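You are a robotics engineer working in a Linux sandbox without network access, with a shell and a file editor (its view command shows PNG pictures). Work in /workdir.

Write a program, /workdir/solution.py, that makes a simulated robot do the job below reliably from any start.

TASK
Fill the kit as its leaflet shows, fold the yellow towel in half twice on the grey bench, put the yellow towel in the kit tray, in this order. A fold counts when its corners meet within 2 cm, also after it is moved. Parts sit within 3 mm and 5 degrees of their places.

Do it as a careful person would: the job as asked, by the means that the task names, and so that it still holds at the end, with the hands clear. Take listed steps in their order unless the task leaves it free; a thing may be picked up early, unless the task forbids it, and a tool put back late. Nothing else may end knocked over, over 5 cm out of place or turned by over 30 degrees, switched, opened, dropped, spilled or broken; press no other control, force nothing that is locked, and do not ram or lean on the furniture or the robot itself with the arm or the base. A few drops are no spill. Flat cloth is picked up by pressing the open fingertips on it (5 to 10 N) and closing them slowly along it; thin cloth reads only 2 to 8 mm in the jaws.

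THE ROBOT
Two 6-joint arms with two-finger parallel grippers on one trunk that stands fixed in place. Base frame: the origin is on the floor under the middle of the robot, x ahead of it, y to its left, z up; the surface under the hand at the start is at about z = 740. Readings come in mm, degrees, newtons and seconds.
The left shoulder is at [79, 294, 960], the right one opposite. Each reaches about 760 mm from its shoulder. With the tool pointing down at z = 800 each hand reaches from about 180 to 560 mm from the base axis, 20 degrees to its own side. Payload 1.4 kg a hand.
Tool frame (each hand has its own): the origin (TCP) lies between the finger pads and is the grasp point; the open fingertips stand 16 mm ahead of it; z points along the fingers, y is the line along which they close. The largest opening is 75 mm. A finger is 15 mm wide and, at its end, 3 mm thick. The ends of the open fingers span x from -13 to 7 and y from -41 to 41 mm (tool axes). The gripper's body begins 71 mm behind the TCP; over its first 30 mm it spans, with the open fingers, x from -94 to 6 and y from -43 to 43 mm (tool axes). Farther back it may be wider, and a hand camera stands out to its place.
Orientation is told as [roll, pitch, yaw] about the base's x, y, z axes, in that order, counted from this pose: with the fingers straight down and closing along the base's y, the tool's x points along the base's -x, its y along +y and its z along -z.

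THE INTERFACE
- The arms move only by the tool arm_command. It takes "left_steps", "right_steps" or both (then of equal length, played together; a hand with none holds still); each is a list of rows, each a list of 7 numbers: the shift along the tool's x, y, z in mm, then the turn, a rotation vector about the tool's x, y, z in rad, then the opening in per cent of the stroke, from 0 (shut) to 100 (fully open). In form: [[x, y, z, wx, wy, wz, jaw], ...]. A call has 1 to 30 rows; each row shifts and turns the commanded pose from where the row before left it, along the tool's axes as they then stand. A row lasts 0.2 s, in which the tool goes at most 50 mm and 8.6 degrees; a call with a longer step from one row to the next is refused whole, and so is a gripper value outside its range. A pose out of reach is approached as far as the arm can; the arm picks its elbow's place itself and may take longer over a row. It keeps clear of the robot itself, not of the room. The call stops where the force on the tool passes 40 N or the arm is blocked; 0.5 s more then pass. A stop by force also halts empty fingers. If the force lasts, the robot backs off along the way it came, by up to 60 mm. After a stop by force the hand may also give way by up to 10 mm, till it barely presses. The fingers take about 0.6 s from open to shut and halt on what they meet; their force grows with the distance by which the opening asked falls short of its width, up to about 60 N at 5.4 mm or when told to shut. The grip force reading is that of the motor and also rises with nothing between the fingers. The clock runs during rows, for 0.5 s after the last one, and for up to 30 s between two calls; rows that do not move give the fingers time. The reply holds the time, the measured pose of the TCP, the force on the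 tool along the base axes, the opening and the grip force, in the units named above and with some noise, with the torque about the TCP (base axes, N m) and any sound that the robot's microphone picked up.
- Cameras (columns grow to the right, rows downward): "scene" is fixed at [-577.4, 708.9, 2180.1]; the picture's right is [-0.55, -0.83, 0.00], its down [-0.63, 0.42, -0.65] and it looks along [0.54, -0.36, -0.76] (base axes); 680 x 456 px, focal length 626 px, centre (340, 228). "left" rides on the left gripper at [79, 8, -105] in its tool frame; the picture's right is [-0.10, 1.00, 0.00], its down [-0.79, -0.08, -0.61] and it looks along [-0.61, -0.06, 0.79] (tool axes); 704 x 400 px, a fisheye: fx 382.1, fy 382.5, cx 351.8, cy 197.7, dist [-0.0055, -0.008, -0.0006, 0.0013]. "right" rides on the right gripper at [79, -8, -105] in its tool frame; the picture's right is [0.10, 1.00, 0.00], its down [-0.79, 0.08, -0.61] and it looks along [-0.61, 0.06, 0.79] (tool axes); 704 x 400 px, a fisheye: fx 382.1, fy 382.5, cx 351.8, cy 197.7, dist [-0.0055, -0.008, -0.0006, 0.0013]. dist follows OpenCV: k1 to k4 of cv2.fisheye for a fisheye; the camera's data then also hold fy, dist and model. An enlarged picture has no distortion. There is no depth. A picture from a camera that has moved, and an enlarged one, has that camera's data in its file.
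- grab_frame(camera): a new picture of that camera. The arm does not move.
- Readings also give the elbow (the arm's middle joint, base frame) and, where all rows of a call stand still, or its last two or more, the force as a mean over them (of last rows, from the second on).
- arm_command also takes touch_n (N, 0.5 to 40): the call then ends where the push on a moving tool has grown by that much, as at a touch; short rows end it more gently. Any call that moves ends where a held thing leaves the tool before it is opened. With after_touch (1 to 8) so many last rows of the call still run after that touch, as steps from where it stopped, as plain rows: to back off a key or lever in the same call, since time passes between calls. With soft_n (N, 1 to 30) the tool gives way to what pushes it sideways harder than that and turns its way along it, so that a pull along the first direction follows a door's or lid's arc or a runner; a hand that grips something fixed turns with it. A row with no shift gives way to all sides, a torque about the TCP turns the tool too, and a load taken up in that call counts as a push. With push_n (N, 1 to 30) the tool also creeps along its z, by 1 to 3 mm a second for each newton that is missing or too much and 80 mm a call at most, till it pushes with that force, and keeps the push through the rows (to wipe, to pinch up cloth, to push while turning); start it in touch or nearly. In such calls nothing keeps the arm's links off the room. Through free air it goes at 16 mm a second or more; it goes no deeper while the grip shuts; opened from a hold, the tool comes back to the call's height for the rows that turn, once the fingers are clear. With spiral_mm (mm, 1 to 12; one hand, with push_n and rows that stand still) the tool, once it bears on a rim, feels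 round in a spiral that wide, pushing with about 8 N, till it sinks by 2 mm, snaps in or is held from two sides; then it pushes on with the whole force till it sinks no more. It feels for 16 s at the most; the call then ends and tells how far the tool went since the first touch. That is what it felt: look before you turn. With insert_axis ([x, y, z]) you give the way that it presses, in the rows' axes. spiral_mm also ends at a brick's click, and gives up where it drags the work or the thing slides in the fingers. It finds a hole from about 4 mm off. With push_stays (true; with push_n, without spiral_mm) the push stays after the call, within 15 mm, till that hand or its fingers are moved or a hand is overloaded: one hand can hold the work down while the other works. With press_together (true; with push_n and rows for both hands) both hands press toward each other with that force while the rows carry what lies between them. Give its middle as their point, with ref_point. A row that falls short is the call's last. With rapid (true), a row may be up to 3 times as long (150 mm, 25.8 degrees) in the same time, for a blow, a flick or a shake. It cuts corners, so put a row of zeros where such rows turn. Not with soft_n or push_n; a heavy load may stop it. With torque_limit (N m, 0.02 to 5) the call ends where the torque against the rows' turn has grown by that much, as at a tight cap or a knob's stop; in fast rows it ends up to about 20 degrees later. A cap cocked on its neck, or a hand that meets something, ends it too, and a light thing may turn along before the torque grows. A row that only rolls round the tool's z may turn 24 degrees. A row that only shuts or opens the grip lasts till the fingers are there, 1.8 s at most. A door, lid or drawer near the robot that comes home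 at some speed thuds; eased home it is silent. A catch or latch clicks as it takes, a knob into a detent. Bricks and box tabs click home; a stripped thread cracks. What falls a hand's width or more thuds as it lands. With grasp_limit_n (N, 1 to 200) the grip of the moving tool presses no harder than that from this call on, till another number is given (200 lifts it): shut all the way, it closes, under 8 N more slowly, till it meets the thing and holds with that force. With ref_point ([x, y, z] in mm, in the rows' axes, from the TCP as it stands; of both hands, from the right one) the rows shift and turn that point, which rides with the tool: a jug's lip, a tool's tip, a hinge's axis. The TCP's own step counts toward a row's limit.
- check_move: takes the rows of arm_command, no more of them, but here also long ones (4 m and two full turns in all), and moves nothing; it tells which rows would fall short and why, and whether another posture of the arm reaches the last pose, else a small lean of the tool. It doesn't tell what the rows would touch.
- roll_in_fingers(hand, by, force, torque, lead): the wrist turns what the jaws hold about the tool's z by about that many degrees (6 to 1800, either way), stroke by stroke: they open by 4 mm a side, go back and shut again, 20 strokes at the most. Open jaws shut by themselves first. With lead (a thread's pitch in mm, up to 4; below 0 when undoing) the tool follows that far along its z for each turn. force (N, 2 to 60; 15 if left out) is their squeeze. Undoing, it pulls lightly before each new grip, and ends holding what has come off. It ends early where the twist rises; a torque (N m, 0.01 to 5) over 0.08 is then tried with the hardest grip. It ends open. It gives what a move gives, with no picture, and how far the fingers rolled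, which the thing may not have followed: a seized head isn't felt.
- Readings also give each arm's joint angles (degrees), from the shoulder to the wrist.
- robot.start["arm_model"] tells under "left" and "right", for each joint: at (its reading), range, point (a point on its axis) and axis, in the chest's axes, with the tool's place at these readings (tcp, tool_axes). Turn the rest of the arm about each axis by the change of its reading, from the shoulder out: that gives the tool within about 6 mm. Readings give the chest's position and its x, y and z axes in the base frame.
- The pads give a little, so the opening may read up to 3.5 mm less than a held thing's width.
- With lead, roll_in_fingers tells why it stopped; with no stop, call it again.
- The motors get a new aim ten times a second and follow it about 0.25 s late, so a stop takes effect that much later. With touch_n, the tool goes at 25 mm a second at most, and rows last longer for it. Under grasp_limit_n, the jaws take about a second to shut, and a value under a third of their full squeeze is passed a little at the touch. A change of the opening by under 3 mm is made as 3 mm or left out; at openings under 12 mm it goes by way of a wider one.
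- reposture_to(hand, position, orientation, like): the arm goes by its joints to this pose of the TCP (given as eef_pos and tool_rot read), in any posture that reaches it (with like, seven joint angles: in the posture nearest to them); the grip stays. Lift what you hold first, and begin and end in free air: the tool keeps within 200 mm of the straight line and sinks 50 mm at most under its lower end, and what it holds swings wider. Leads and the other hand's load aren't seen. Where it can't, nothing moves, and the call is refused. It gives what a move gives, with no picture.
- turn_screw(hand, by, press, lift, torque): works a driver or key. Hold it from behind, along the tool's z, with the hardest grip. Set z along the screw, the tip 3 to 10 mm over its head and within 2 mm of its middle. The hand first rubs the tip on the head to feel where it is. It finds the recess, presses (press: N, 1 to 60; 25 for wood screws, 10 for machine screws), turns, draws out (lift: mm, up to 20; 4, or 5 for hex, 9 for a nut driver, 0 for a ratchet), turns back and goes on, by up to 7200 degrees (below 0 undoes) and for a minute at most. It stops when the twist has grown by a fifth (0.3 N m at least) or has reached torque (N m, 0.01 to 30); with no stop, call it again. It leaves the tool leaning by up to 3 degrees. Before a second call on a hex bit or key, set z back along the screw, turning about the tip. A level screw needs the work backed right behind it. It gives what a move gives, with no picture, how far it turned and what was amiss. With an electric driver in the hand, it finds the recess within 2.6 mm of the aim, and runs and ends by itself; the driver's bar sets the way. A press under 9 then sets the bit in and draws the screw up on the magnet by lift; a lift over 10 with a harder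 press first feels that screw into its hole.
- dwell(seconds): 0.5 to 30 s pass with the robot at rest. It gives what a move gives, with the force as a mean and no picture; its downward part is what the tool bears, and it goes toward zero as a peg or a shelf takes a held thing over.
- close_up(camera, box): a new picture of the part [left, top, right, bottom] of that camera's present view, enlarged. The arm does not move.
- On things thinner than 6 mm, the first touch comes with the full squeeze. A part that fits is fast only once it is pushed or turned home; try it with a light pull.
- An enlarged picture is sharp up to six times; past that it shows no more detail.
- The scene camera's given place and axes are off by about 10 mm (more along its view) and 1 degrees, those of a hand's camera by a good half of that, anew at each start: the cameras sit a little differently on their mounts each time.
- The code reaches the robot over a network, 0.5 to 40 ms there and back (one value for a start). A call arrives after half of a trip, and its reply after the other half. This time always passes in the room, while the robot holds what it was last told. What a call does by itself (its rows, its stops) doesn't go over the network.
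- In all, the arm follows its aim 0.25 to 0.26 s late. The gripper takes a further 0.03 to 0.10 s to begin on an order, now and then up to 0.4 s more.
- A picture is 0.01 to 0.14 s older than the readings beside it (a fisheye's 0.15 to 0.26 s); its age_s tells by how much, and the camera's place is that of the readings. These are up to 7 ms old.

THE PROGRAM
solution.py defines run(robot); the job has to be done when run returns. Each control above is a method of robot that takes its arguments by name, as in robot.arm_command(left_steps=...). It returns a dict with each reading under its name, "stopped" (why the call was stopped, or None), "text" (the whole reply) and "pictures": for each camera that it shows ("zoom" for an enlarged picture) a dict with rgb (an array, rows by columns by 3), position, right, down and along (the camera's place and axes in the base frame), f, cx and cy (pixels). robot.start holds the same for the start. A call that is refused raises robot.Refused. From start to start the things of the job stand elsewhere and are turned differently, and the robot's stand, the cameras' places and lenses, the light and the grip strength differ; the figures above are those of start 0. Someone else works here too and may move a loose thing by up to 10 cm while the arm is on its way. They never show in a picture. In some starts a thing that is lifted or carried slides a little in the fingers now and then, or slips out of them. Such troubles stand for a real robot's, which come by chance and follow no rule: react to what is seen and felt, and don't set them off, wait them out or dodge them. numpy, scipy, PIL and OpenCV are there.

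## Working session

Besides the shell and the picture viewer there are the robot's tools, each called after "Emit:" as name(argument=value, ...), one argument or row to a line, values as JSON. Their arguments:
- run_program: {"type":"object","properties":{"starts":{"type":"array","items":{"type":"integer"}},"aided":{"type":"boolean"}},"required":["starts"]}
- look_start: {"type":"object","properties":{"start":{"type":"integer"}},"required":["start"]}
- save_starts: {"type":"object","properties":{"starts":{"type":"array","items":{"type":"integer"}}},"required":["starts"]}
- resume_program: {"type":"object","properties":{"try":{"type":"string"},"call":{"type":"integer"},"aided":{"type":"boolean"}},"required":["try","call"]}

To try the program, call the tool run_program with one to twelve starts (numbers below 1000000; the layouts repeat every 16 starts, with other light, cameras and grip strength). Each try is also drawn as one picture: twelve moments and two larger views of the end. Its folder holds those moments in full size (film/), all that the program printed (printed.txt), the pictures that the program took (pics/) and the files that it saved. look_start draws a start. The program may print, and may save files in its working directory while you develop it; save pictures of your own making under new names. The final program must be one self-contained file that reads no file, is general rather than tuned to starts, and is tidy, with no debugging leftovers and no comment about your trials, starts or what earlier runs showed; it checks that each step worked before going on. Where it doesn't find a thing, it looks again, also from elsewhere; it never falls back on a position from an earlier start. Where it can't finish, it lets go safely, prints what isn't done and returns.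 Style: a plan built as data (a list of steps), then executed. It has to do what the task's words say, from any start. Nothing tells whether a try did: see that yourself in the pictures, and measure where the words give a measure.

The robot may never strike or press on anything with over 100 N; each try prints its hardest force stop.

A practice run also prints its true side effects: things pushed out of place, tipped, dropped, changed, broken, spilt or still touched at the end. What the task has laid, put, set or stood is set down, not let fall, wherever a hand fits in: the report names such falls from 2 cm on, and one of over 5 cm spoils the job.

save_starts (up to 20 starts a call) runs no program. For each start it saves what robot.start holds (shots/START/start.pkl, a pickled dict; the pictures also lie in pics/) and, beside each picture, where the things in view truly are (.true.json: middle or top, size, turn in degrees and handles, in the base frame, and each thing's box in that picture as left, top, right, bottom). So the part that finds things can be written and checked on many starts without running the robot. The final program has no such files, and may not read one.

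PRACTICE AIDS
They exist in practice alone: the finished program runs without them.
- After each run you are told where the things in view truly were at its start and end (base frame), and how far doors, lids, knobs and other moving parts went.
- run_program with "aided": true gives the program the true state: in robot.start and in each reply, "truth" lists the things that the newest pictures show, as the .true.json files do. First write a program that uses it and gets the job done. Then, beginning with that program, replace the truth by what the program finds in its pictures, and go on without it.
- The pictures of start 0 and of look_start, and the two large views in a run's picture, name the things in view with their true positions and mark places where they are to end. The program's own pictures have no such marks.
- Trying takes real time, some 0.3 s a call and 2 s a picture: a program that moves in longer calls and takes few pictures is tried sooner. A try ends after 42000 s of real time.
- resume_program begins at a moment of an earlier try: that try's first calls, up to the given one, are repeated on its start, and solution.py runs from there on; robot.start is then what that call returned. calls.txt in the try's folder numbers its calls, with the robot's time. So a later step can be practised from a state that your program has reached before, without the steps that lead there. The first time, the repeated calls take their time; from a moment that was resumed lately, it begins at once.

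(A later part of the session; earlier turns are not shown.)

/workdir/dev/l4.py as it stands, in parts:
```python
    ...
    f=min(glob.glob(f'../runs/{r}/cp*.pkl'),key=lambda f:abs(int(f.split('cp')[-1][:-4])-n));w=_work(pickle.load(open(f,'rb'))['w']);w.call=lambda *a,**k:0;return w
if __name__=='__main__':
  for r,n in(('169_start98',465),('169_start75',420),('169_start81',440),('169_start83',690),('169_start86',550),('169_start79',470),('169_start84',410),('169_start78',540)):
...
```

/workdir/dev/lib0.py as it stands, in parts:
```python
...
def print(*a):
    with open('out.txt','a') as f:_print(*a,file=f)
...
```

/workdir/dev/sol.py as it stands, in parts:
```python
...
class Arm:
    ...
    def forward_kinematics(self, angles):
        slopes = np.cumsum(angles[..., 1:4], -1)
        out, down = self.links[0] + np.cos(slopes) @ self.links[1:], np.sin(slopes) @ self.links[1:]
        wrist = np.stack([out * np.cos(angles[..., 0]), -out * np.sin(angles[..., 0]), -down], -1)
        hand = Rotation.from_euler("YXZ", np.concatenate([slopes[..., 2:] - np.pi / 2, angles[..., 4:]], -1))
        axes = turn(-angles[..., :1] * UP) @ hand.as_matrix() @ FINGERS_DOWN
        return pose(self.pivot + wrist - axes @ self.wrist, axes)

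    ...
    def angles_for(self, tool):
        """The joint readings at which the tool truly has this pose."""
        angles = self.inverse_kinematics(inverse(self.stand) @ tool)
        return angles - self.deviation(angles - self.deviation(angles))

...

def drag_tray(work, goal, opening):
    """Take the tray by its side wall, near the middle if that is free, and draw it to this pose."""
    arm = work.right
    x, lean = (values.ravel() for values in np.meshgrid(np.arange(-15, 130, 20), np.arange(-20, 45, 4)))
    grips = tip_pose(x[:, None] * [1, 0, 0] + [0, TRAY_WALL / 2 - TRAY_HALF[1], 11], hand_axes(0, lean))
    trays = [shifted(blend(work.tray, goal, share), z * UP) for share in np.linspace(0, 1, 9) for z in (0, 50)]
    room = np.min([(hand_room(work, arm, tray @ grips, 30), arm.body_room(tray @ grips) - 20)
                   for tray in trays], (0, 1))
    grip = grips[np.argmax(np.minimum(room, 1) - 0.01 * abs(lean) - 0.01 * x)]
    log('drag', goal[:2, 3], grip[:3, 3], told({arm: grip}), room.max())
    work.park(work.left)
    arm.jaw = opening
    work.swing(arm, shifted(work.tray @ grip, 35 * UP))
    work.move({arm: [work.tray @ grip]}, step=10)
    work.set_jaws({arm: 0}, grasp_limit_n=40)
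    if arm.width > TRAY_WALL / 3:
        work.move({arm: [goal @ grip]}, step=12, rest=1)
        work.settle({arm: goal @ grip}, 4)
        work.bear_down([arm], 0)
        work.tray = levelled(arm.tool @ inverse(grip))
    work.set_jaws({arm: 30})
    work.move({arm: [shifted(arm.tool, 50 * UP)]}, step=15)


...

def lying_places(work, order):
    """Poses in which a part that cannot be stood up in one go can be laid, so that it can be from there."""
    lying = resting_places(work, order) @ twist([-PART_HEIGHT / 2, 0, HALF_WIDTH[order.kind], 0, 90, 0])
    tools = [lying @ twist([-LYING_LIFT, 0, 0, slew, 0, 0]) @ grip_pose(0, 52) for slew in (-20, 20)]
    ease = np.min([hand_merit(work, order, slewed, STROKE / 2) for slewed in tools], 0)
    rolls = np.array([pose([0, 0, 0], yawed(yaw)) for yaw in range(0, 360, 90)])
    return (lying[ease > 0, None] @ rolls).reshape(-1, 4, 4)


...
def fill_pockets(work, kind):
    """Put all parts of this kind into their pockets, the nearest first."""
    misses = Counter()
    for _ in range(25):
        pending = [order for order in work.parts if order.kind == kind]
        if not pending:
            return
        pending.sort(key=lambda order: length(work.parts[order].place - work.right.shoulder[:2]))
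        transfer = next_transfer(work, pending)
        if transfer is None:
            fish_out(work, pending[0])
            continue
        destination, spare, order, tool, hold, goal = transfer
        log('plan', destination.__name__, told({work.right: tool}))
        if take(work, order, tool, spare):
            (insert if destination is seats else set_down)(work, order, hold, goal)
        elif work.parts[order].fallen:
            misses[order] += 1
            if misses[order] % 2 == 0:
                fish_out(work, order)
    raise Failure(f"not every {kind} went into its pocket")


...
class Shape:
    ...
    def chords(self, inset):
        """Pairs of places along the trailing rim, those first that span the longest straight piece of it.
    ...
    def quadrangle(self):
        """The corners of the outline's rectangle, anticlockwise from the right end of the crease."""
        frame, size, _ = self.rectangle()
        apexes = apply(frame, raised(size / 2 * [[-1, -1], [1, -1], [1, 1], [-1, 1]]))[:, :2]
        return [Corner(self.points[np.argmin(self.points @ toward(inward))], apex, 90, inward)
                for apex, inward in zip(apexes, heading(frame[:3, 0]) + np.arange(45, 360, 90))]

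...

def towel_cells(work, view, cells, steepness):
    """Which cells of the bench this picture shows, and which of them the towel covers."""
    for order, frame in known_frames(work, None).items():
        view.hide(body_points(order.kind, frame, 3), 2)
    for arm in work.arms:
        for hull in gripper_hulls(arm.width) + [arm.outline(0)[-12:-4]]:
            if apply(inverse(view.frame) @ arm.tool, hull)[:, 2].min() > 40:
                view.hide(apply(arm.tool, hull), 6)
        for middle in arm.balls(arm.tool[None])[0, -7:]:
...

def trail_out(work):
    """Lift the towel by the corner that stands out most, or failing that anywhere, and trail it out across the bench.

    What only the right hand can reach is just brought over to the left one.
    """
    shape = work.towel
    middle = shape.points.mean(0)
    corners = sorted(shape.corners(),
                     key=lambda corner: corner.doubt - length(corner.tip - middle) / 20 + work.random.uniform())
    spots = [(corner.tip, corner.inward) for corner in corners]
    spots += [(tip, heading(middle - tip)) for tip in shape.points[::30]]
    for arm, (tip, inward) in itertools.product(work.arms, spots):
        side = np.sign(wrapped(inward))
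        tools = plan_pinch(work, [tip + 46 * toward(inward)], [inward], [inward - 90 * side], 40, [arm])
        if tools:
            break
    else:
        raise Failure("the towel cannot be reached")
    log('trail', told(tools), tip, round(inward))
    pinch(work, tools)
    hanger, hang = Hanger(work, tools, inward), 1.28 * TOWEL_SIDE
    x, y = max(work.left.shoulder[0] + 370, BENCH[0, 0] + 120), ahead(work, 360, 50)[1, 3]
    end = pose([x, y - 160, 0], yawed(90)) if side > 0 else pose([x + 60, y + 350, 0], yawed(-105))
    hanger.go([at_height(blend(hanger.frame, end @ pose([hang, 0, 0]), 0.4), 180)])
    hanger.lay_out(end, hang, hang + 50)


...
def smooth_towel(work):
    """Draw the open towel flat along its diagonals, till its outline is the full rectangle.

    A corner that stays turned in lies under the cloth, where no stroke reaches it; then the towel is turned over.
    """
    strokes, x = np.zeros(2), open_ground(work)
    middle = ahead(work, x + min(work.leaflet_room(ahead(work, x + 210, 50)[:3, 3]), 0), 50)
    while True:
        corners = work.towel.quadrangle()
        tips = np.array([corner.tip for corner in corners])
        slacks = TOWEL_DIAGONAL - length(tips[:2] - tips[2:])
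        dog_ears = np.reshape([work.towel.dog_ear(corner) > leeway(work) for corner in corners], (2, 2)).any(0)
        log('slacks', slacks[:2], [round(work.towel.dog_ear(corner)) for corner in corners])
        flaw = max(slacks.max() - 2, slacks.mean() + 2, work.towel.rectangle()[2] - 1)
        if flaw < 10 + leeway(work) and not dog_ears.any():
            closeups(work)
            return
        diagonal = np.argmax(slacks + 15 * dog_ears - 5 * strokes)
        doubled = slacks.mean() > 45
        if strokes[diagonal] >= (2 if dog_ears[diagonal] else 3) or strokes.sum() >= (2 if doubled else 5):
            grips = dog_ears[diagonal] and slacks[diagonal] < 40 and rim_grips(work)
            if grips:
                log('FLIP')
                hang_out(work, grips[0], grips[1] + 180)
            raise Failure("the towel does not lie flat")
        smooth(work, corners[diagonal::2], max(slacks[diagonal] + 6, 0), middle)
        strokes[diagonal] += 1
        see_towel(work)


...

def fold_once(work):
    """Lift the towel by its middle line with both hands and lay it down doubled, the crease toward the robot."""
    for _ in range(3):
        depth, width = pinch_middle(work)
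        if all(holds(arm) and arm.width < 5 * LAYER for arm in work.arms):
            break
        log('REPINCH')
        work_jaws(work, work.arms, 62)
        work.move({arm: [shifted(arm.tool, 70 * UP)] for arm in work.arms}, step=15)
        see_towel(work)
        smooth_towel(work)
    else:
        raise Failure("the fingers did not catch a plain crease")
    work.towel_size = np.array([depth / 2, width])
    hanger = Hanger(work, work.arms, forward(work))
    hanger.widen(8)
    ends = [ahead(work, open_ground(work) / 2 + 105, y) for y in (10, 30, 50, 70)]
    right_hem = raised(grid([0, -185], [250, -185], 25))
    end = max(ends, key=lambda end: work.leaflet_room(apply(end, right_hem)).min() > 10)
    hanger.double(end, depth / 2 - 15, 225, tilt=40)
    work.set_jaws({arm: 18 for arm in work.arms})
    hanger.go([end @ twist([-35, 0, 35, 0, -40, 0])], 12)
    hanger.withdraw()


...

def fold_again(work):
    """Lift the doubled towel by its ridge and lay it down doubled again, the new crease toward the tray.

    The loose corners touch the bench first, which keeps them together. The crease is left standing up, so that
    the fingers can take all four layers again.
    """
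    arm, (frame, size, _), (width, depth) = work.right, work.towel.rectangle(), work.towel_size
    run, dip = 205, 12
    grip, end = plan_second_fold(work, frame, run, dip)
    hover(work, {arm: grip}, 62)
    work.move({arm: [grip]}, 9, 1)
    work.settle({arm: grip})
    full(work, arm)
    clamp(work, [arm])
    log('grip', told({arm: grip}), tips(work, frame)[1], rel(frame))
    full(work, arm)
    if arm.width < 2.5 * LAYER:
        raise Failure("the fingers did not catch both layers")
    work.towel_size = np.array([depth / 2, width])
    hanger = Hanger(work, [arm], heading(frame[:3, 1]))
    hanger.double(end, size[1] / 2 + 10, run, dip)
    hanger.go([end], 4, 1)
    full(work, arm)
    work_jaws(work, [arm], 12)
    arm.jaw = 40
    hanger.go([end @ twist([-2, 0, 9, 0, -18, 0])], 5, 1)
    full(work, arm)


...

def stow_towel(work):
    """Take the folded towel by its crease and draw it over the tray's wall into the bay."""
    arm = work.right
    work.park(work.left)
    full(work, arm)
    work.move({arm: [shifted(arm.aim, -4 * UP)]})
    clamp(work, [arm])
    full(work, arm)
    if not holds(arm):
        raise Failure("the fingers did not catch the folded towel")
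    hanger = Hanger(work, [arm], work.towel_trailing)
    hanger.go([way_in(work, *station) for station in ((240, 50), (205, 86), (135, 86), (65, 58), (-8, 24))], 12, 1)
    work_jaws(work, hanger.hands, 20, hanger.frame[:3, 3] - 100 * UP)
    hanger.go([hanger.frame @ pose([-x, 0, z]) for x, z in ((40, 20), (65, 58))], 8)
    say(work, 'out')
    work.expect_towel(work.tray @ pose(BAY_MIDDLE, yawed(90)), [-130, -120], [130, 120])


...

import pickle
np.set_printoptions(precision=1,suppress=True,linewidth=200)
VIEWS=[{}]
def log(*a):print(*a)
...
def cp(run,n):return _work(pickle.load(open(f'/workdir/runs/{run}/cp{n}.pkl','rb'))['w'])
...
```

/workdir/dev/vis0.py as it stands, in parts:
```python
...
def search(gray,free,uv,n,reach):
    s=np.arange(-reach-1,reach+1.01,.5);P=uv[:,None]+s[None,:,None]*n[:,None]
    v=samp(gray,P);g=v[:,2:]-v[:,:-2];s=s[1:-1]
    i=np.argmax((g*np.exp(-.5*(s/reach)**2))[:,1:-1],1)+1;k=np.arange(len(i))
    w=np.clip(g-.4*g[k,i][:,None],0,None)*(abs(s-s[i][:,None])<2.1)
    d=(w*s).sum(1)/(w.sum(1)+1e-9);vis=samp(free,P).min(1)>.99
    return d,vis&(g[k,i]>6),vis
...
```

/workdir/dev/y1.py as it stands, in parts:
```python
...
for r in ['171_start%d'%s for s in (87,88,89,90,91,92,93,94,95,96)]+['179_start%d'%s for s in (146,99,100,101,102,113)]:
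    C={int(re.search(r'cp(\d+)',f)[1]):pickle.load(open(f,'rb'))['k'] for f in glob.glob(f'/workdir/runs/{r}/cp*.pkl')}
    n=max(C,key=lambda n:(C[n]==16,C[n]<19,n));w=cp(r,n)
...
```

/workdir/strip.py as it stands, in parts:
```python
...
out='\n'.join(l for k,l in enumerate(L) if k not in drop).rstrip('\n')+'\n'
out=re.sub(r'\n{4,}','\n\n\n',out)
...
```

```bash
cd /workdir/dev && cat > y2.py <<'EOF'
import glob,re,pickle,copy,numpy as np
new=open('sol.py').read();tail=new[new.index('\nimport pickle\nnp.set_print'):]
old=''.join(open(f).read() for f in sorted(glob.glob('src_before_tidy/[a-y]_*.py')))+tail
clean=open('clean.py').read()+tail
R=[]
for code in (old,clean):
    G={'__name__':'__main__'};exec(code,G);G['log']=G['full']=G['mark']=G['closeups']=G['show']=lambda *a:0;G['SETTLE']=[];out=[]
    def load(r,k):
        C={int(re.search(r'cp(\d+)',f)[1]):pickle.load(open(f,'rb'))['k'] for f in glob.glob(f'/workdir/runs/{r}/cp*.pkl')}
        w=G['cp'](r,max(n for n in C if C[n]==k))
        def call(c,**k):
            for a in w.arms:
                s=k.get(a.hand+'_steps')
                if s:out.append(np.array(s));a.read_tool=a.forward_kinematics(a.angles_for(a.aim));a.width=max(s[-1][6]*.75,4);a.squeeze=10*(s[-1][6]==0 and k.get('grasp_limit_n')!=200)
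            return dict(stopped=None,text='')
        w.call=call;return w
    def attempt(f,*a):
        try:f(*a)
        except G['Failure'] as e:print(f.__name__,e)
    w=load('179_start102',6);out.append(G['lying_places'](w,w.orders[0]))
    w=load('179_start102',11);v=[l for l in G['views']('179_start102') if l['tag']=='towel'][4]['view']
    cells=G['raised'](G['grid']([-240,0],[300,600],2),2);s,c=G['towel_cells'](w,v,cells,.3);out+=[s*1,c*1,G['Shape'](c,np.zeros(2),0,False,c&False).points]
    attempt(G['smooth'],w,w.towel.quadrangle()[::2],10,G['ahead'](w,360,50))
    w=load('179_start102',11);out.append(np.array(w.towel.chords(36)));attempt(G['trail_out'],w)
    w=load('179_start102',13);attempt(G['fold_once'],w);attempt(G['let_go'],w)
    w=load('179_start102',9);attempt(G['drag_tray'],w,G['pose']([0,-100,0]),20)
    R.append(list(out))
    w=load('179_start102',16);attempt(G['fold_again'],w);attempt(G['stow_towel'],w)
print(len(R[0]),len(R[1]),max(abs(a-b).max() for a,b in zip(*R)))
EOF
python3 y2.py; cd ..; python3 strip.py solution.py; cp solution.py dev/clean184.py; head -30 solution.py
```

```text
unused in parts_in {'eye'}
unused in fit_part {'eye'}
undefined set()
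2552 lines; over 120: 0 longest 120 ; dbg []
"""Fill the printing kit, fold the yellow towel twice and lay it in the kit tray.

Lengths are in mm. Places are given in the bench frame: its origin lies on the bench under the
middle of the tray as first found, x points to the tray's empty bay, y to the left and z up.
"""
import copy
import itertools
import re
from collections import Counter
from dataclasses import dataclass
from typing import Callable

import cv2
import numpy as np
from scipy import ndimage
from scipy.optimize import least_squares
from scipy.spatial.transform import Rotation

HANDS = ("left", "right")
BENCH_HEIGHT = 740.0
STROKE = 75.0
FINGERTIP = 16.0
LONGEST_ROW = (49.0, 8.4)
UP = np.array([0.0, 0.0, 1.0])
FINGERS_DOWN = np.diag([-1.0, 1.0, -1.0])


class Failure(Exception):
    """A step that could not be done."""
Traceback (most recent call last):
  File "/workdir/dev/y2.py", line 24, in <module>
    w=load('179_start102',11);out.append(np.array(w.towel.chords(36)));attempt(G['trail_out'],w)
                                                                       ~~~~~~~^^^^^^^^^^^^^^^^^^
  File "/workdir/dev/y2.py", line 18, in attempt
    try:f(*a)
        ~^^^^
  File "<string>", line 2239, in trail_out
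  File "<string>", line 2111, in lay_out
  File "<string>", line 2082, in trail
NameError: name 'tips' is not defined. Did you mean: 'grips'?
```

```bash
cd /workdir/dev && sed -i "s/G\['log'\]=G\['full'\]/G['tips']=G['log']=G['full']/" y2.py && python3 y2.py; cmp ../solution.py clean.py && echo same
```

```text
sameTraceback (most recent call last):
  File "/workdir/dev/y2.py", line 28, in <module>
    w=load('179_start102',16);attempt(G['fold_again'],w);attempt(G['stow_towel'],w)
                              ~~~~~~~^^^^^^^^^^^^^^^^^^^
  File "/workdir/dev/y2.py", line 18, in attempt
    try:f(*a)
        ~^^^^
  File "<string>", line 2441, in fold_again
TypeError: 'int' object is not subscriptable
```

```bash
cd /workdir/dev && cat y2.py | head -80; cmp /workdir/solution.py /workdir/dev/clean184.py && echo same
```

```text
import glob,re,pickle,copy,numpy as np
new=open('sol.py').read();tail=new[new.index('\nimport pickle\nnp.set_print'):]
old=''.join(open(f).read() for f in sorted(glob.glob('src_before_tidy/[a-y]_*.py')))+tail
clean=open('clean.py').read()+tail
R=[]
for code in (old,clean):
    G={'__name__':'__main__'};exec(code,G);G['tips']=G['log']=G['full']=G['mark']=G['closeups']=G['show']=lambda *a:0;G['SETTLE']=[];out=[]
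    def load(r,k):
        C={int(re.search(r'cp(\d+)',f)[1]):pickle.load(open(f,'rb'))['k'] for f in glob.glob(f'/workdir/runs/{r}/cp*.pkl')}
        w=G['cp'](r,max(n for n in C if C[n]==k))
        def call(c,**k):
            for a in w.arms:
                s=k.get(a.hand+'_steps')
                if s:out.append(np.array(s));a.read_tool=a.forward_kinematics(a.angles_for(a.aim));a.width=max(s[-1][6]*.75,4);a.squeeze=10*(s[-1][6]==0 and k.get('grasp_limit_n')!=200)
            return dict(stopped=None,text='')
        w.call=call;return w
    def attempt(f,*a):
        try:f(*a)
        except G['Failure'] as e:print(f.__name__,e)
    w=load('179_start102',6);out.append(G['lying_places'](w,w.orders[0]))
    w=load('179_start102',11);v=[l for l in G['views']('179_start102') if l['tag']=='towel'][4]['view']
    cells=G['raised'](G['grid']([-240,0],[300,600],2),2);s,c=G['towel_cells'](w,v,cells,.3);out+=[s*1,c*1,G['Shape'](c,np.zeros(2),0,False,c&False).points]
    attempt(G['smooth'],w,w.towel.quadrangle()[::2],10,G['ahead'](w,360,50))
    w=load('179_start102',11);out.append(np.array(w.towel.chords(36)));attempt(G['trail_out'],w)
    w=load('179_start102',13);attempt(G['fold_once'],w);attempt(G['let_go'],w)
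    w=load('179_start102',9);attempt(G['drag_tray'],w,G['pose']([0,-100,0]),20)
    R.append(list(out))
    w=load('179_start102',16);attempt(G['fold_again'],w);attempt(G['stow_towel'],w)
print(len(R[0]),len(R[1]),max(abs(a-b).max() for a,b in zip(*R)))
same
```

```bash
cd /workdir/dev && sed -i "s/=lambda \*a:0;G\['SETTLE'\]/=lambda *a:[0,0];G['SETTLE']/" y2.py && timeout 500 python3 y2.py 2>&1 | tail -20; cmp /workdir/solution.py /workdir/dev/clean184.py && echo same
```

```text
73 73 0.0
same
```

Emit:
run_program(
  starts=[115,116,117,118,119,120,121,122,123,124,125,126],
)

```text
start 115: the program ran to its end; ended at 2670 s after 1069 calls; force stops 1, the hardest at 54 N; side effects: none; picture: runs/184_start115/film.png
truly, at the start (base frame, mm): red plum stamp middle [469.0, -462.0, 760.0], turned 153.0 degrees; blue wave stamp middle [343.0, -427.0, 760.0], turned -110.0 degrees; green pine stamp middle [434.0, -355.0, 760.0], turned -116.0 degrees; purple iris stamp middle [275.0, -371.0, 760.0], turned -157.0 degrees; red ink jar middle [602.0, -404.0, 760.0], turned 125.0 degrees; blue ink jar middle [350.0, -339.0, 760.0], turned 105.0 degrees; green ink jar middle [608.0, -285.0, 760.0], turned 156.0 degrees; yellow towel middle [365.0, 190.0, 760.0], its own corners [[384.0, 218.0, 741.0], [400.0, 116.0, 745.0], [392.0, 127.0, 783.0], [249.0, 248.0, 741.0]], 27% lying open; grey bench top [535.0, 30.0, 740.0], turned 90.0 degrees; kit tray top [449.0, -155.0, 745.0], turned 90.0 degrees; kit tray middle [395.0, -155.0, 753.0], turned -90.0 degrees
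truly, at the end (base frame, mm): red plum stamp middle [255.0, -86.0, 765.0], turned -89.0 degrees; blue wave stamp middle [257.0, -138.0, 765.0], turned -89.0 degrees; green pine stamp middle [258.0, -190.0, 765.0], turned -89.0 degrees; purple iris stamp middle [259.0, -242.0, 765.0], turned -89.0 degrees; red ink jar middle [307.0, -97.0, 765.0], turned -99.0 degrees; blue ink jar middle [308.0, -163.0, 765.0], turned 32.0 degrees; green ink jar middle [310.0, -226.0, 765.0], turned 167.0 degrees; yellow towel middle [449.0, -162.0, 749.0], its own corners [[523.0, -78.0, 751.0], [517.0, -92.0, 762.0], [520.0, -88.0, 746.0], [514.0, -79.0, 746.0]], 27% lying open; grey bench top [535.0, 30.0, 740.0], turned 90.0 degrees; kit tray top [448.0, -158.0, 745.0], turned 91.0 degrees
Trouble in the step 'smooth the towel': the towel does not lie flat.
The job is done.

start 116: the program ran to its end; ended at 5345 s after 1933 calls; force stops 0; side effects: none; picture: runs/184_start116/film.png
truly, at the start (base frame, mm): red plum stamp middle [222.0, -255.0, 760.0], turned -29.0 degrees; blue wave stamp middle [512.0, -288.0, 760.0], turned -136.0 degrees; green pine stamp middle [409.0, -389.0, 760.0], turned -167.0 degrees; purple iris stamp middle [223.0, -311.0, 760.0], turned 173.0 degrees; red ink jar middle [353.0, -318.0, 760.0], turned -147.0 degrees; blue ink jar middle [319.0, -389.0, 760.0], turned -154.0 degrees; green ink jar middle [565.0, -317.0, 760.0], turned -4.0 degrees; yellow towel middle [437.0, 305.0, 761.0], its own corners [[471.0, 307.0, 741.0], [433.0, 221.0, 749.0], [431.0, 230.0, 781.0], [374.0, 445.0, 741.0]], 29% lying open; grey bench top [535.0, 80.0, 740.0], turned 90.0 degrees; kit tray top [449.0, -105.0, 745.0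], turned 90.0 degrees; kit tray middle [395.0, -105.0, 753.0], turned -90.0 degrees
truly, at the end (base frame, mm): red plum stamp middle [259.0, -30.0, 765.0], turned -89.0 degrees; blue wave stamp middle [260.0, -82.0, 765.0], turned -89.0 degrees; green pine stamp middle [261.0, -134.0, 765.0], turned -89.0 degrees; purple iris stamp middle [260.0, -187.0, 765.0], turned -89.0 degrees; red ink jar middle [311.0, -44.0, 765.0], turned -119.0 degrees; blue ink jar middle [311.0, -108.0, 765.0], turned 160.0 degrees; green ink jar middle [311.0, -173.0, 765.0], turned -82.0 degrees; yellow towel middle [453.0, -115.0, 750.0], its own corners [[526.0, -33.0, 750.0], [511.0, -56.0, 764.0], [535.0, -49.0, 746.0], [522.0, -31.0, 746.0]], 27% lying open; grey bench top [535.0, 80.0, 740.0], turned 90.0 degrees; kit tray top [450.0, -107.0, 745.0], turned 91.0 degrees
Trouble in the step 'smooth the towel': the towel does not lie flat.
Trouble in the step 'smooth the towel': the towel does not lie flat.
Trouble in the step 'smooth the towel': the towel does not lie flat.
Trouble in the step 'smooth the towel': the towel does not lie flat.
Trouble in the step 'check the second fold': the towel's corners do not meet.
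Trouble in the step 'check the towel in the tray': the towel does not lie folded in the bay.
Trouble in the step 'spread the towel': the hands did not get where they were sent.
Trouble in the step 'check the second fold': the towel's corners do not meet.
Trouble in the step 'smooth the towel': the towel does not lie flat.
Trouble in the step 'check the second fold': the towel's corners do not meet.
The job is done.

start 117: the program ran to its end; ended at 1450 s after 629 calls; force stops 0; side effects: none; picture: runs/184_start117/film.png
truly, at the start (base frame, mm): red plum stamp middle [360.0, -205.0, 760.0], turned 173.0 degrees; blue wave stamp middle [273.0, -396.0, 760.0], turned -114.0 degrees; green pine stamp middle [244.0, -330.0, 760.0], turned 126.0 degrees; purple iris stamp middle [524.0, -206.0, 760.0], turned -83.0 degrees; red ink jar middle [461.0, -218.0, 760.0], turned -39.0 degrees; blue ink jar middle [389.0, -298.0, 760.0], turned 16.0 degrees; green ink jar middle [490.0, -306.0, 760.0], turned -45.0 degrees; yellow towel middle [417.0, 367.0, 758.0], its own corners [[447.0, 371.0, 741.0], [404.0, 270.0, 746.0], [405.0, 291.0, 772.0], [363.0, 505.0, 741.0]], 28% lying open; grey bench top [535.0, 130.0, 740.0], turned 90.0 degrees; kit tray top [449.0, -55.0, 745.0], turned 90.0 degrees; kit tray middle [395.0, -55.0, 753.0], turned -90.0 degrees; kit leaflet middle [687.0, 28.0, 873.0], turned -88.0 degrees
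truly, at the end (base frame, mm): red plum stamp middle [258.0, 20.0, 765.0], turned -89.0 degrees; blue wave stamp middle [259.0, -33.0, 765.0], turned -89.0 degrees; green pine stamp middle [260.0, -85.0, 765.0], turned -89.0 degrees; purple iris stamp middle [261.0, -137.0, 765.0], turned -89.0 degrees; red ink jar middle [309.0, 6.0, 765.0], turned -8.0 degrees; blue ink jar middle [310.0, -58.0, 765.0], turned -87.0 degrees; green ink jar middle [311.0, -122.0, 765.0], turned -158.0 degrees; yellow towel middle [447.0, -56.0, 749.0], its own corners [[515.0, 27.0, 746.0], [512.0, 29.0, 747.0], [507.0, 35.0, 747.0], [504.0, 31.0, 749.0]], 27% lying open; grey bench top [535.0, 130.0, 740.0], turned 90.0 degrees; kit tray top [450.0, -55.0, 745.0], turned 91.0 degrees
Trouble in the step 'smooth the towel': the towel does not lie flat.
The job is done.

start 118: the program ran to its end; ended at 1922 s after 740 calls; force stops 0; side effects: none; picture: runs/184_start118/film.png
truly, at the start (base frame, mm): red plum stamp middle [323.0, -384.0, 760.0], turned 69.0 degrees; blue wave stamp middle [600.0, -374.0, 760.0], turned -72.0 degrees; green pine stamp middle [373.0, -404.0, 760.0], turned 176.0 degrees; purple iris stamp middle [329.0, -480.0, 760.0], turned 167.0 degrees; red ink jar middle [482.0, -445.0, 760.0], turned 16.0 degrees; blue ink jar middle [387.0, -516.0, 760.0], turned 17.0 degrees; green ink jar middle [554.0, -443.0, 760.0], turned 67.0 degrees; yellow towel middle [415.0, 136.0, 760.0], its own corners [[443.0, 154.0, 741.0], [408.0, 50.0, 752.0], [431.0, 61.0, 792.0], [341.0, 261.0, 741.0]], 26% lying open; grey bench top [585.0, -20.0, 740.0], turned 90.0 degrees; kit tray top [499.0, -205.0, 745.0], turned 90.0 degrees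; kit tray middle [445.0, -205.0, 753.0], turned -90.0 degrees
truly, at the end (base frame, mm): red plum stamp middle [305.0, -133.0, 765.0], turned -88.0 degrees; blue wave stamp middle [307.0, -185.0, 765.0], turned -88.0 degrees; green pine stamp middle [308.0, -237.0, 765.0], turned -88.0 degrees; purple iris stamp middle [309.0, -289.0, 765.0], turned -88.0 degrees; red ink jar middle [357.0, -146.0, 765.0], turned -48.0 degrees; blue ink jar middle [358.0, -210.0, 765.0], turned 92.0 degrees; green ink jar middle [360.0, -274.0, 765.0], turned -19.0 degrees; yellow towel middle [499.0, -218.0, 755.0], its own corners [[562.0, -127.0, 746.0], [585.0, -167.0, 746.0], [553.0, -127.0, 749.0], [552.0, -125.0, 747.0]], 26% lying open; grey bench top [585.0, -20.0, 740.0], turned 90.0 degrees; kit tray top [498.0, -205.0, 745.0], turned 92.0 degrees
Trouble in the step 'check the second fold': the towel's corners do not meet.
The job is done.

start 119: the program ran to its end; ended at 1112 s after 485 calls; force stops 0; side effects: none; picture: runs/184_start119/film.png
truly, at the start (base frame, mm): red plum stamp middle [451.0, -370.0, 760.0], turned 154.0 degrees; blue wave stamp middle [568.0, -199.0, 760.0], turned -55.0 degrees; green pine stamp middle [654.0, -255.0, 760.0], turned 27.0 degrees; purple iris stamp middle [410.0, -156.0, 760.0], turned -72.0 degrees; red ink jar middle [733.0, -232.0, 760.0], turned -146.0 degrees; blue ink jar middle [547.0, -281.0, 760.0], turned 126.0 degrees; green ink jar middle [435.0, -262.0, 760.0], turned 105.0 degrees; yellow towel middle [435.0, 380.0, 759.0], its own corners [[459.0, 392.0, 741.0], [424.0, 289.0, 741.0], [448.0, 324.0, 782.0], [360.0, 477.0, 741.0]], 24% lying open; grey bench top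 [635.0, 180.0, 740.0], turned 90.0 degrees; kit tray top [549.0, -5.0, 745.0], turned 90.0 degrees; kit tray middle [495.0, -5.0, 753.0], turned -90.0 degrees
truly, at the end (base frame, mm): red plum stamp middle [358.0, 67.0, 765.0], turned -89.0 degrees; blue wave stamp middle [359.0, 14.0, 765.0], turned -89.0 degrees; green pine stamp middle [360.0, -38.0, 765.0], turned -89.0 degrees; purple iris stamp middle [361.0, -90.0, 765.0], turned -89.0 degrees; red ink jar middle [409.0, 53.0, 765.0], turned -100.0 degrees; blue ink jar middle [411.0, -10.0, 765.0], turned 22.0 degrees; green ink jar middle [412.0, -74.0, 765.0], turned 0.0 degrees; yellow towel middle [544.0, -15.0, 749.0], its own corners [[620.0, 61.0, 746.0], [613.0, 69.0, 749.0], [617.0, 66.0, 756.0], [614.0, 67.0, 757.0]], 26% lying open; grey bench top [635.0, 180.0, 740.0], turned 90.0 degrees; kit tray top [550.0, -7.0, 745.0], turned 91.0 degrees
The job is done.

start 120: the program ran to its end; ended at 1141 s after 525 calls; force stops 0; side effects: none; picture: runs/184_start120/film.png
truly, at the start (base frame, mm): red plum stamp middle [343.0, -158.0, 760.0], turned 76.0 degrees; blue wave stamp middle [552.0, -302.0, 760.0], turned 144.0 degrees; green pine stamp middle [519.0, -199.0, 760.0], turned -107.0 degrees; purple iris stamp middle [243.0, -331.0, 760.0], turned -58.0 degrees; red ink jar middle [257.0, -247.0, 760.0], turned 100.0 degrees; blue ink jar middle [355.0, -340.0, 760.0], turned -173.0 degrees; green ink jar middle [413.0, -175.0, 760.0], turned 115.0 degrees; yellow towel middle [368.0, 375.0, 763.0], its own corners [[394.0, 387.0, 743.0], [395.0, 290.0, 752.0], [360.0, 301.0, 776.0], [282.0, 472.0, 741.0]], 25% lying open; grey bench top [535.0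, 180.0, 740.0], turned 90.0 degrees; kit tray top [449.0, -5.0, 745.0], turned 90.0 degrees; kit tray middle [395.0, -5.0, 753.0], turned -90.0 degrees
truly, at the end (base frame, mm): red plum stamp middle [258.0, 69.0, 765.0], turned -89.0 degrees; blue wave stamp middle [259.0, 17.0, 765.0], turned -89.0 degrees; green pine stamp middle [261.0, -35.0, 765.0], turned -88.0 degrees; purple iris stamp middle [261.0, -87.0, 765.0], turned -89.0 degrees; red ink jar middle [309.0, 56.0, 765.0], turned 116.0 degrees; blue ink jar middle [311.0, -7.0, 765.0], turned -112.0 degrees; green ink jar middle [312.0, -71.0, 765.0], turned 121.0 degrees; yellow towel middle [447.0, -5.0, 749.0], its own corners [[525.0, 70.0, 746.0], [523.0, 72.0, 747.0], [526.0, 72.0, 748.0], [520.0, 68.0, 750.0]], 26% lying open; grey bench top [535.0, 180.0, 740.0], turned 90.0 degrees; kit tray top [450.0, -5.0, 745.0], turned 91.0 degrees
The job is done.

start 121: the program ran to its end; ended at 2668 s after 1046 calls; force stops 0; side effects: none; picture: runs/184_start121/film.png
truly, at the start (base frame, mm): red plum stamp middle [506.0, -339.0, 760.0], turned -142.0 degrees; blue wave stamp middle [296.0, -207.0, 760.0], turned 104.0 degrees; green pine stamp middle [530.0, -241.0, 760.0], turned 134.0 degrees; purple iris stamp middle [349.0, -208.0, 760.0], turned -15.0 degrees; red ink jar middle [324.0, -272.0, 760.0], turned -87.0 degrees; blue ink jar middle [428.0, -254.0, 760.0], turned 73.0 degrees; green ink jar middle [313.0, -339.0, 760.0], turned -12.0 degrees; yellow towel middle [367.0, 284.0, 762.0], its own corners [[390.0, 289.0, 741.0], [382.0, 202.0, 741.0], [358.0, 213.0, 796.0], [301.0, 408.0, 741.0]], 28% lying open; grey bench top [535.0,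 130.0, 740.0], turned 90.0 degrees; kit tray top [449.0, -55.0, 745.0], turned 90.0 degrees; kit tray middle [395.0, -55.0, 753.0], turned -90.0 degrees
truly, at the end (base frame, mm): red plum stamp middle [253.0, 18.0, 765.0], turned -89.0 degrees; blue wave stamp middle [254.0, -35.0, 765.0], turned -89.0 degrees; green pine stamp middle [256.0, -87.0, 765.0], turned -89.0 degrees; purple iris stamp middle [257.0, -139.0, 765.0], turned -89.0 degrees; red ink jar middle [306.0, 5.0, 765.0], turned -9.0 degrees; blue ink jar middle [306.0, -60.0, 765.0], turned 121.0 degrees; green ink jar middle [308.0, -124.0, 765.0], turned -24.0 degrees; yellow towel middle [441.0, -58.0, 749.0], its own corners [[512.0, 26.0, 758.0], [509.0, 14.0, 764.0], [506.0, 27.0, 746.0], [502.0, 29.0, 756.0]], 27% lying open; grey bench top [535.0, 130.0, 740.0], turned 90.0 degrees; kit tray top [446.0, -55.0, 745.0], turned 91.0 degrees
Trouble in the step 'check the first fold': the towel's corners do not meet.
Trouble in the step 'smooth the towel': the towel does not lie flat.
The job is done.

start 122: the program ran to its end; ended at 8655 s after 3009 calls; force stops 0; side effects: none; picture: runs/184_start122/film.png
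truly, at the start (base frame, mm): red plum stamp middle [310.0, -403.0, 760.0], turned -28.0 degrees; blue wave stamp middle [598.0, -376.0, 760.0], turned -109.0 degrees; green pine stamp middle [544.0, -471.0, 760.0], turned -115.0 degrees; purple iris stamp middle [427.0, -497.0, 760.0], turned 57.0 degrees; red ink jar middle [487.0, -341.0, 760.0], turned 179.0 degrees; blue ink jar middle [467.0, -406.0, 760.0], turned -47.0 degrees; green ink jar middle [683.0, -385.0, 760.0], turned 134.0 degrees; yellow towel middle [446.0, 258.0, 761.0], its own corners [[474.0, 273.0, 741.0], [459.0, 171.0, 755.0], [434.0, 174.0, 765.0], [379.0, 389.0, 741.0]], 27% lying open; grey bench top [585.0, 30.0, 740.0], turned 90.0 degrees; kit tray top [499.0, -155.0, 745.0], turned 90.0 degrees; kit tray middle [445.0, -155.0, 753.0], turned -90.0 degrees
truly, at the end (base frame, mm): red plum stamp middle [306.0, -81.0, 765.0], turned -89.0 degrees; blue wave stamp middle [307.0, -134.0, 765.0], turned -89.0 degrees; green pine stamp middle [307.0, -186.0, 765.0], turned -89.0 degrees; purple iris stamp middle [308.0, -238.0, 765.0], turned -89.0 degrees; red ink jar middle [357.0, -95.0, 765.0], turned 149.0 degrees; blue ink jar middle [358.0, -159.0, 765.0], turned 30.0 degrees; green ink jar middle [359.0, -223.0, 765.0], turned 136.0 degrees; yellow towel middle [368.0, 87.0, 750.0], its own corners [[521.0, 18.0, 750.0], [365.0, -44.0, 744.0], [412.0, 121.0, 741.0], [356.0, 264.0, 741.0]], 46% lying open; grey bench top [585.0, 30.0, 740.0], turned 90.0 degrees; kit tray top [498.0, -157.0, 745.0], turned 91.0 degrees
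Trouble in the step 'smooth the towel': the towel does not lie flat.
Trouble in the step 'smooth the towel': the towel does not lie flat.
Trouble in the step 'smooth the towel': the towel does not lie flat.
Trouble in the step 'raise a ridge across the doubled towel': no ridge has risen.
Trouble in the step 'check the first fold': the towel's corners do not meet.
Trouble in the step 'smooth the towel': the towel does not lie flat.
Trouble in the step 'raise a ridge across the doubled towel': no ridge has risen.
Trouble in the step 'check the first fold': the towel's corners do not meet.
Trouble in the step 'smooth the towel': the towel does not lie flat.
Trouble in the step 'smooth the towel': the towel does not lie flat.
Trouble in the step 'smooth the towel': the towel does not lie flat.
Trouble in the step 'smooth the towel': the towel does not lie flat.
Trouble in the step 'smooth the towel': the towel does not lie flat.
Trouble in the step 'check the first fold': the towel's corners do not meet.
Trouble in the step 'fold the towel once': the towel does not lie flat.
Trouble in the step 'smooth the towel': the towel does not lie flat.
Trouble in the step 'fold the towel once': the fingers did not catch a plain crease.
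Trouble in the step 'smooth the towel': the towel does not lie flat.
Trouble in the step 'fold the towel once': the fingers did not catch a plain crease.
Trouble in the step 'smooth the towel': the towel does not lie flat.
Trouble in the step 'smooth the towel': the towel does not lie flat.
Trouble in the step 'raise a ridge across the doubled towel': no ridge has risen.
Trouble in the step 'check the first fold': the towel's corners do not meet.
Trouble in the step 'spread the towel': the towel would not lie open.
Not done: spread the towel; smooth the towel; lay the towel's corner down; fold the towel once; check the first fold; raise a ridge across the doubled towel; fold the towel again; check the second fold; put the towel in the tray; check the towel in the tray

start 123: the program ran to its end; ended at 4791 s after 1733 calls; force stops 0; side effects: none; picture: runs/184_start123/film.png
truly, at the start (base frame, mm): red plum stamp middle [572.0, -308.0, 760.0], turned -174.0 degrees; blue wave stamp middle [640.0, -223.0, 760.0], turned 39.0 degrees; green pine stamp middle [423.0, -368.0, 760.0], turned 5.0 degrees; purple iris stamp middle [440.0, -276.0, 760.0], turned 77.0 degrees; red ink jar middle [359.0, -236.0, 760.0], turned 89.0 degrees; blue ink jar middle [669.0, -369.0, 760.0], turned 170.0 degrees; green ink jar middle [510.0, -262.0, 760.0], turned -135.0 degrees; yellow towel middle [484.0, 264.0, 761.0], its own corners [[507.0, 295.0, 741.0], [512.0, 177.0, 745.0], [497.0, 196.0, 800.0], [373.0, 349.0, 741.0]], 26% lying open; grey bench top [635.0, 130.0, 740.0], turned 90.0 degrees; kit tray top [549.0, -55.0, 745.0], turned 90.0 degrees; kit tray middle [495.0, -55.0, 753.0], turned -90.0 degrees
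truly, at the end (base frame, mm): red plum stamp middle [361.0, 19.0, 765.0], turned -90.0 degrees; blue wave stamp middle [361.0, -33.0, 765.0], turned -90.0 degrees; green pine stamp middle [361.0, -85.0, 765.0], turned -90.0 degrees; purple iris stamp middle [361.0, -137.0, 765.0], turned -90.0 degrees; red ink jar middle [412.0, 4.0, 765.0], turned 178.0 degrees; blue ink jar middle [412.0, -60.0, 765.0], turned -160.0 degrees; green ink jar middle [412.0, -124.0, 765.0], turned -23.0 degrees; yellow towel middle [549.0, 133.0, 753.0], its own corners [[618.0, 266.0, 741.0], [565.0, 64.0, 766.0], [445.0, 72.0, 768.0], [639.0, 239.0, 741.0]], 30% lying open; grey bench top [635.0, 130.0, 740.0], turned 90.0 degrees
Trouble in the step 'raise a ridge across the doubled towel': no ridge has risen.
Trouble in the step 'check the first fold': the towel's corners do not meet.
Trouble in the step 'check the first fold': the towel's corners do not meet.
Trouble in the step 'smooth the towel': the towel does not lie flat.
Trouble in the step 'check the first fold': the towel's corners do not meet.
Trouble in the step 'raise a ridge across the doubled towel': no ridge has risen.
Trouble in the step 'check the first fold': the towel's corners do not meet.
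Trouble in the step 'spread the towel': the towel would not lie open.
Not done: spread the towel; smooth the towel; lay the towel's corner down; fold the towel once; check the first fold; raise a ridge across the doubled towel; fold the towel again; check the second fold; put the towel in the tray; check the towel in the tray

start 124: the program ran to its end; ended at 2462 s after 958 calls; force stops 1, the hardest at 51 N; side effects: none; picture: runs/184_start124/film.png
truly, at the start (base frame, mm): red plum stamp middle [544.0, -384.0, 760.0], turned -145.0 degrees; blue wave stamp middle [236.0, -366.0, 760.0], turned -152.0 degrees; green pine stamp middle [437.0, -390.0, 760.0], turned 10.0 degrees; purple iris stamp middle [486.0, -334.0, 760.0], turned -20.0 degrees; red ink jar middle [313.0, -261.0, 760.0], turned 162.0 degrees; blue ink jar middle [334.0, -370.0, 760.0], turned -70.0 degrees; green ink jar middle [480.0, -277.0, 760.0], turned 2.0 degrees; yellow towel middle [368.0, 324.0, 759.0], its own corners [[394.0, 341.0, 741.0], [380.0, 239.0, 746.0], [397.0, 271.0, 793.0], [275.0, 432.0, 741.0]], 26% lying open; grey bench top [535.0, 80.0, 740.0], turned 90.0 degrees; kit tray top [449.0, -105.0, 745.0], turned 90.0 degrees; kit tray middle [395.0, -105.0, 753.0], turned -90.0 degrees
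truly, at the end (base frame, mm): red plum stamp middle [258.0, -31.0, 765.0], turned -89.0 degrees; blue wave stamp middle [259.0, -83.0, 765.0], turned -88.0 degrees; green pine stamp middle [261.0, -135.0, 765.0], turned -89.0 degrees; purple iris stamp middle [262.0, -187.0, 765.0], turned -89.0 degrees; red ink jar middle [310.0, -45.0, 765.0], turned 164.0 degrees; blue ink jar middle [311.0, -109.0, 765.0], turned -9.0 degrees; green ink jar middle [311.0, -172.0, 765.0], turned -42.0 degrees; yellow towel middle [453.0, -99.0, 749.0], its own corners [[522.0, -24.0, 746.0], [522.0, -16.0, 748.0], [529.0, -17.0, 749.0], [522.0, -21.0, 751.0]], 26% lying open; grey bench top [535.0, 80.0, 740.0], turned 90.0 degrees; kit tray top [450.0, -106.0, 745.0], turned 91.0 degrees
Trouble in the step 'smooth the towel': the towel does not lie flat.
Trouble in the step 'check the second fold': the towel's corners do not meet.
The job is done.

start 125: the program ran to its end; ended at 1028 s after 455 calls; force stops 0; side effects: none; picture: runs/184_start125/film.png
truly, at the start (base frame, mm): red plum stamp middle [718.0, -157.0, 760.0], turned -113.0 degrees; blue wave stamp middle [350.0, -208.0, 760.0], turned 11.0 degrees; green pine stamp middle [687.0, -242.0, 760.0], turned -31.0 degrees; purple iris stamp middle [463.0, -268.0, 760.0], turned -54.0 degrees; red ink jar middle [564.0, -260.0, 760.0], turned 40.0 degrees; blue ink jar middle [495.0, -369.0, 760.0], turned 31.0 degrees; green ink jar middle [362.0, -284.0, 760.0], turned -12.0 degrees; yellow towel middle [428.0, 282.0, 761.0], its own corners [[457.0, 287.0, 741.0], [433.0, 187.0, 755.0], [425.0, 209.0, 794.0], [332.0, 401.0, 741.0]], 28% lying open; grey bench top [585.0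, 130.0, 740.0], turned 90.0 degrees; kit tray top [499.0, -55.0, 745.0], turned 90.0 degrees; kit tray middle [445.0, -55.0, 753.0], turned -90.0 degrees
truly, at the end (base frame, mm): red plum stamp middle [302.0, 17.0, 765.0], turned -89.0 degrees; blue wave stamp middle [304.0, -35.0, 765.0], turned -89.0 degrees; green pine stamp middle [305.0, -87.0, 765.0], turned -89.0 degrees; purple iris stamp middle [306.0, -139.0, 765.0], turned -89.0 degrees; red ink jar middle [354.0, 4.0, 765.0], turned 153.0 degrees; blue ink jar middle [355.0, -60.0, 765.0], turned 94.0 degrees; green ink jar middle [357.0, -124.0, 765.0], turned -84.0 degrees; yellow towel middle [492.0, -59.0, 749.0], its own corners [[564.0, 20.0, 746.0], [558.0, 23.0, 747.0], [565.0, 26.0, 748.0], [564.0, 23.0, 750.0]], 26% lying open; grey bench top [585.0, 130.0, 740.0], turned 90.0 degrees; kit tray top [495.0, -56.0, 745.0], turned 91.0 degrees
The job is done.

start 126: the program ran to its end; ended at 1380 s after 563 calls; force stops 0; side effects: none; picture: runs/184_start126/film.png
truly, at the start (base frame, mm): red plum stamp middle [508.0, -364.0, 760.0], turned 20.0 degrees; blue wave stamp middle [716.0, -202.0, 760.0], turned -113.0 degrees; green pine stamp middle [366.0, -326.0, 760.0], turned -123.0 degrees; purple iris stamp middle [332.0, -246.0, 760.0], turned 19.0 degrees; red ink jar middle [454.0, -298.0, 760.0], turned 61.0 degrees; blue ink jar middle [425.0, -220.0, 760.0], turned 34.0 degrees; green ink jar middle [284.0, -323.0, 760.0], turned 16.0 degrees; yellow towel middle [472.0, 237.0, 761.0], its own corners [[501.0, 253.0, 742.0], [480.0, 156.0, 746.0], [487.0, 171.0, 790.0], [400.0, 325.0, 741.0]], 25% lying open; grey bench top [585.0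, 130.0, 740.0], turned 90.0 degrees; kit tray top [499.0, -55.0, 745.0], turned 90.0 degrees; kit tray middle [445.0, -55.0, 753.0], turned -90.0 degrees; kit leaflet middle [743.0, 60.0, 873.0], turned -88.0 degrees
truly, at the end (base frame, mm): red plum stamp middle [303.0, 14.0, 765.0], turned -88.0 degrees; blue wave stamp middle [304.0, -38.0, 765.0], turned -88.0 degrees; green pine stamp middle [306.0, -90.0, 765.0], turned -88.0 degrees; purple iris stamp middle [308.0, -142.0, 765.0], turned -88.0 degrees; red ink jar middle [354.0, 1.0, 765.0], turned 67.0 degrees; blue ink jar middle [356.0, -63.0, 765.0], turned 71.0 degrees; green ink jar middle [358.0, -127.0, 765.0], turned 23.0 degrees; yellow towel middle [491.0, -61.0, 749.0], its own corners [[562.0, 22.0, 748.0], [559.0, 13.0, 746.0], [570.0, 19.0, 750.0], [564.0, 23.0, 750.0]], 27% lying open; grey bench top [585.0, 130.0, 740.0], turned 90.0 degrees; kit tray top [496.0, -57.0, 745.0], turned 92.0 degrees
Trouble in the step 'smooth the towel': the towel does not lie flat.
The job is done.
```

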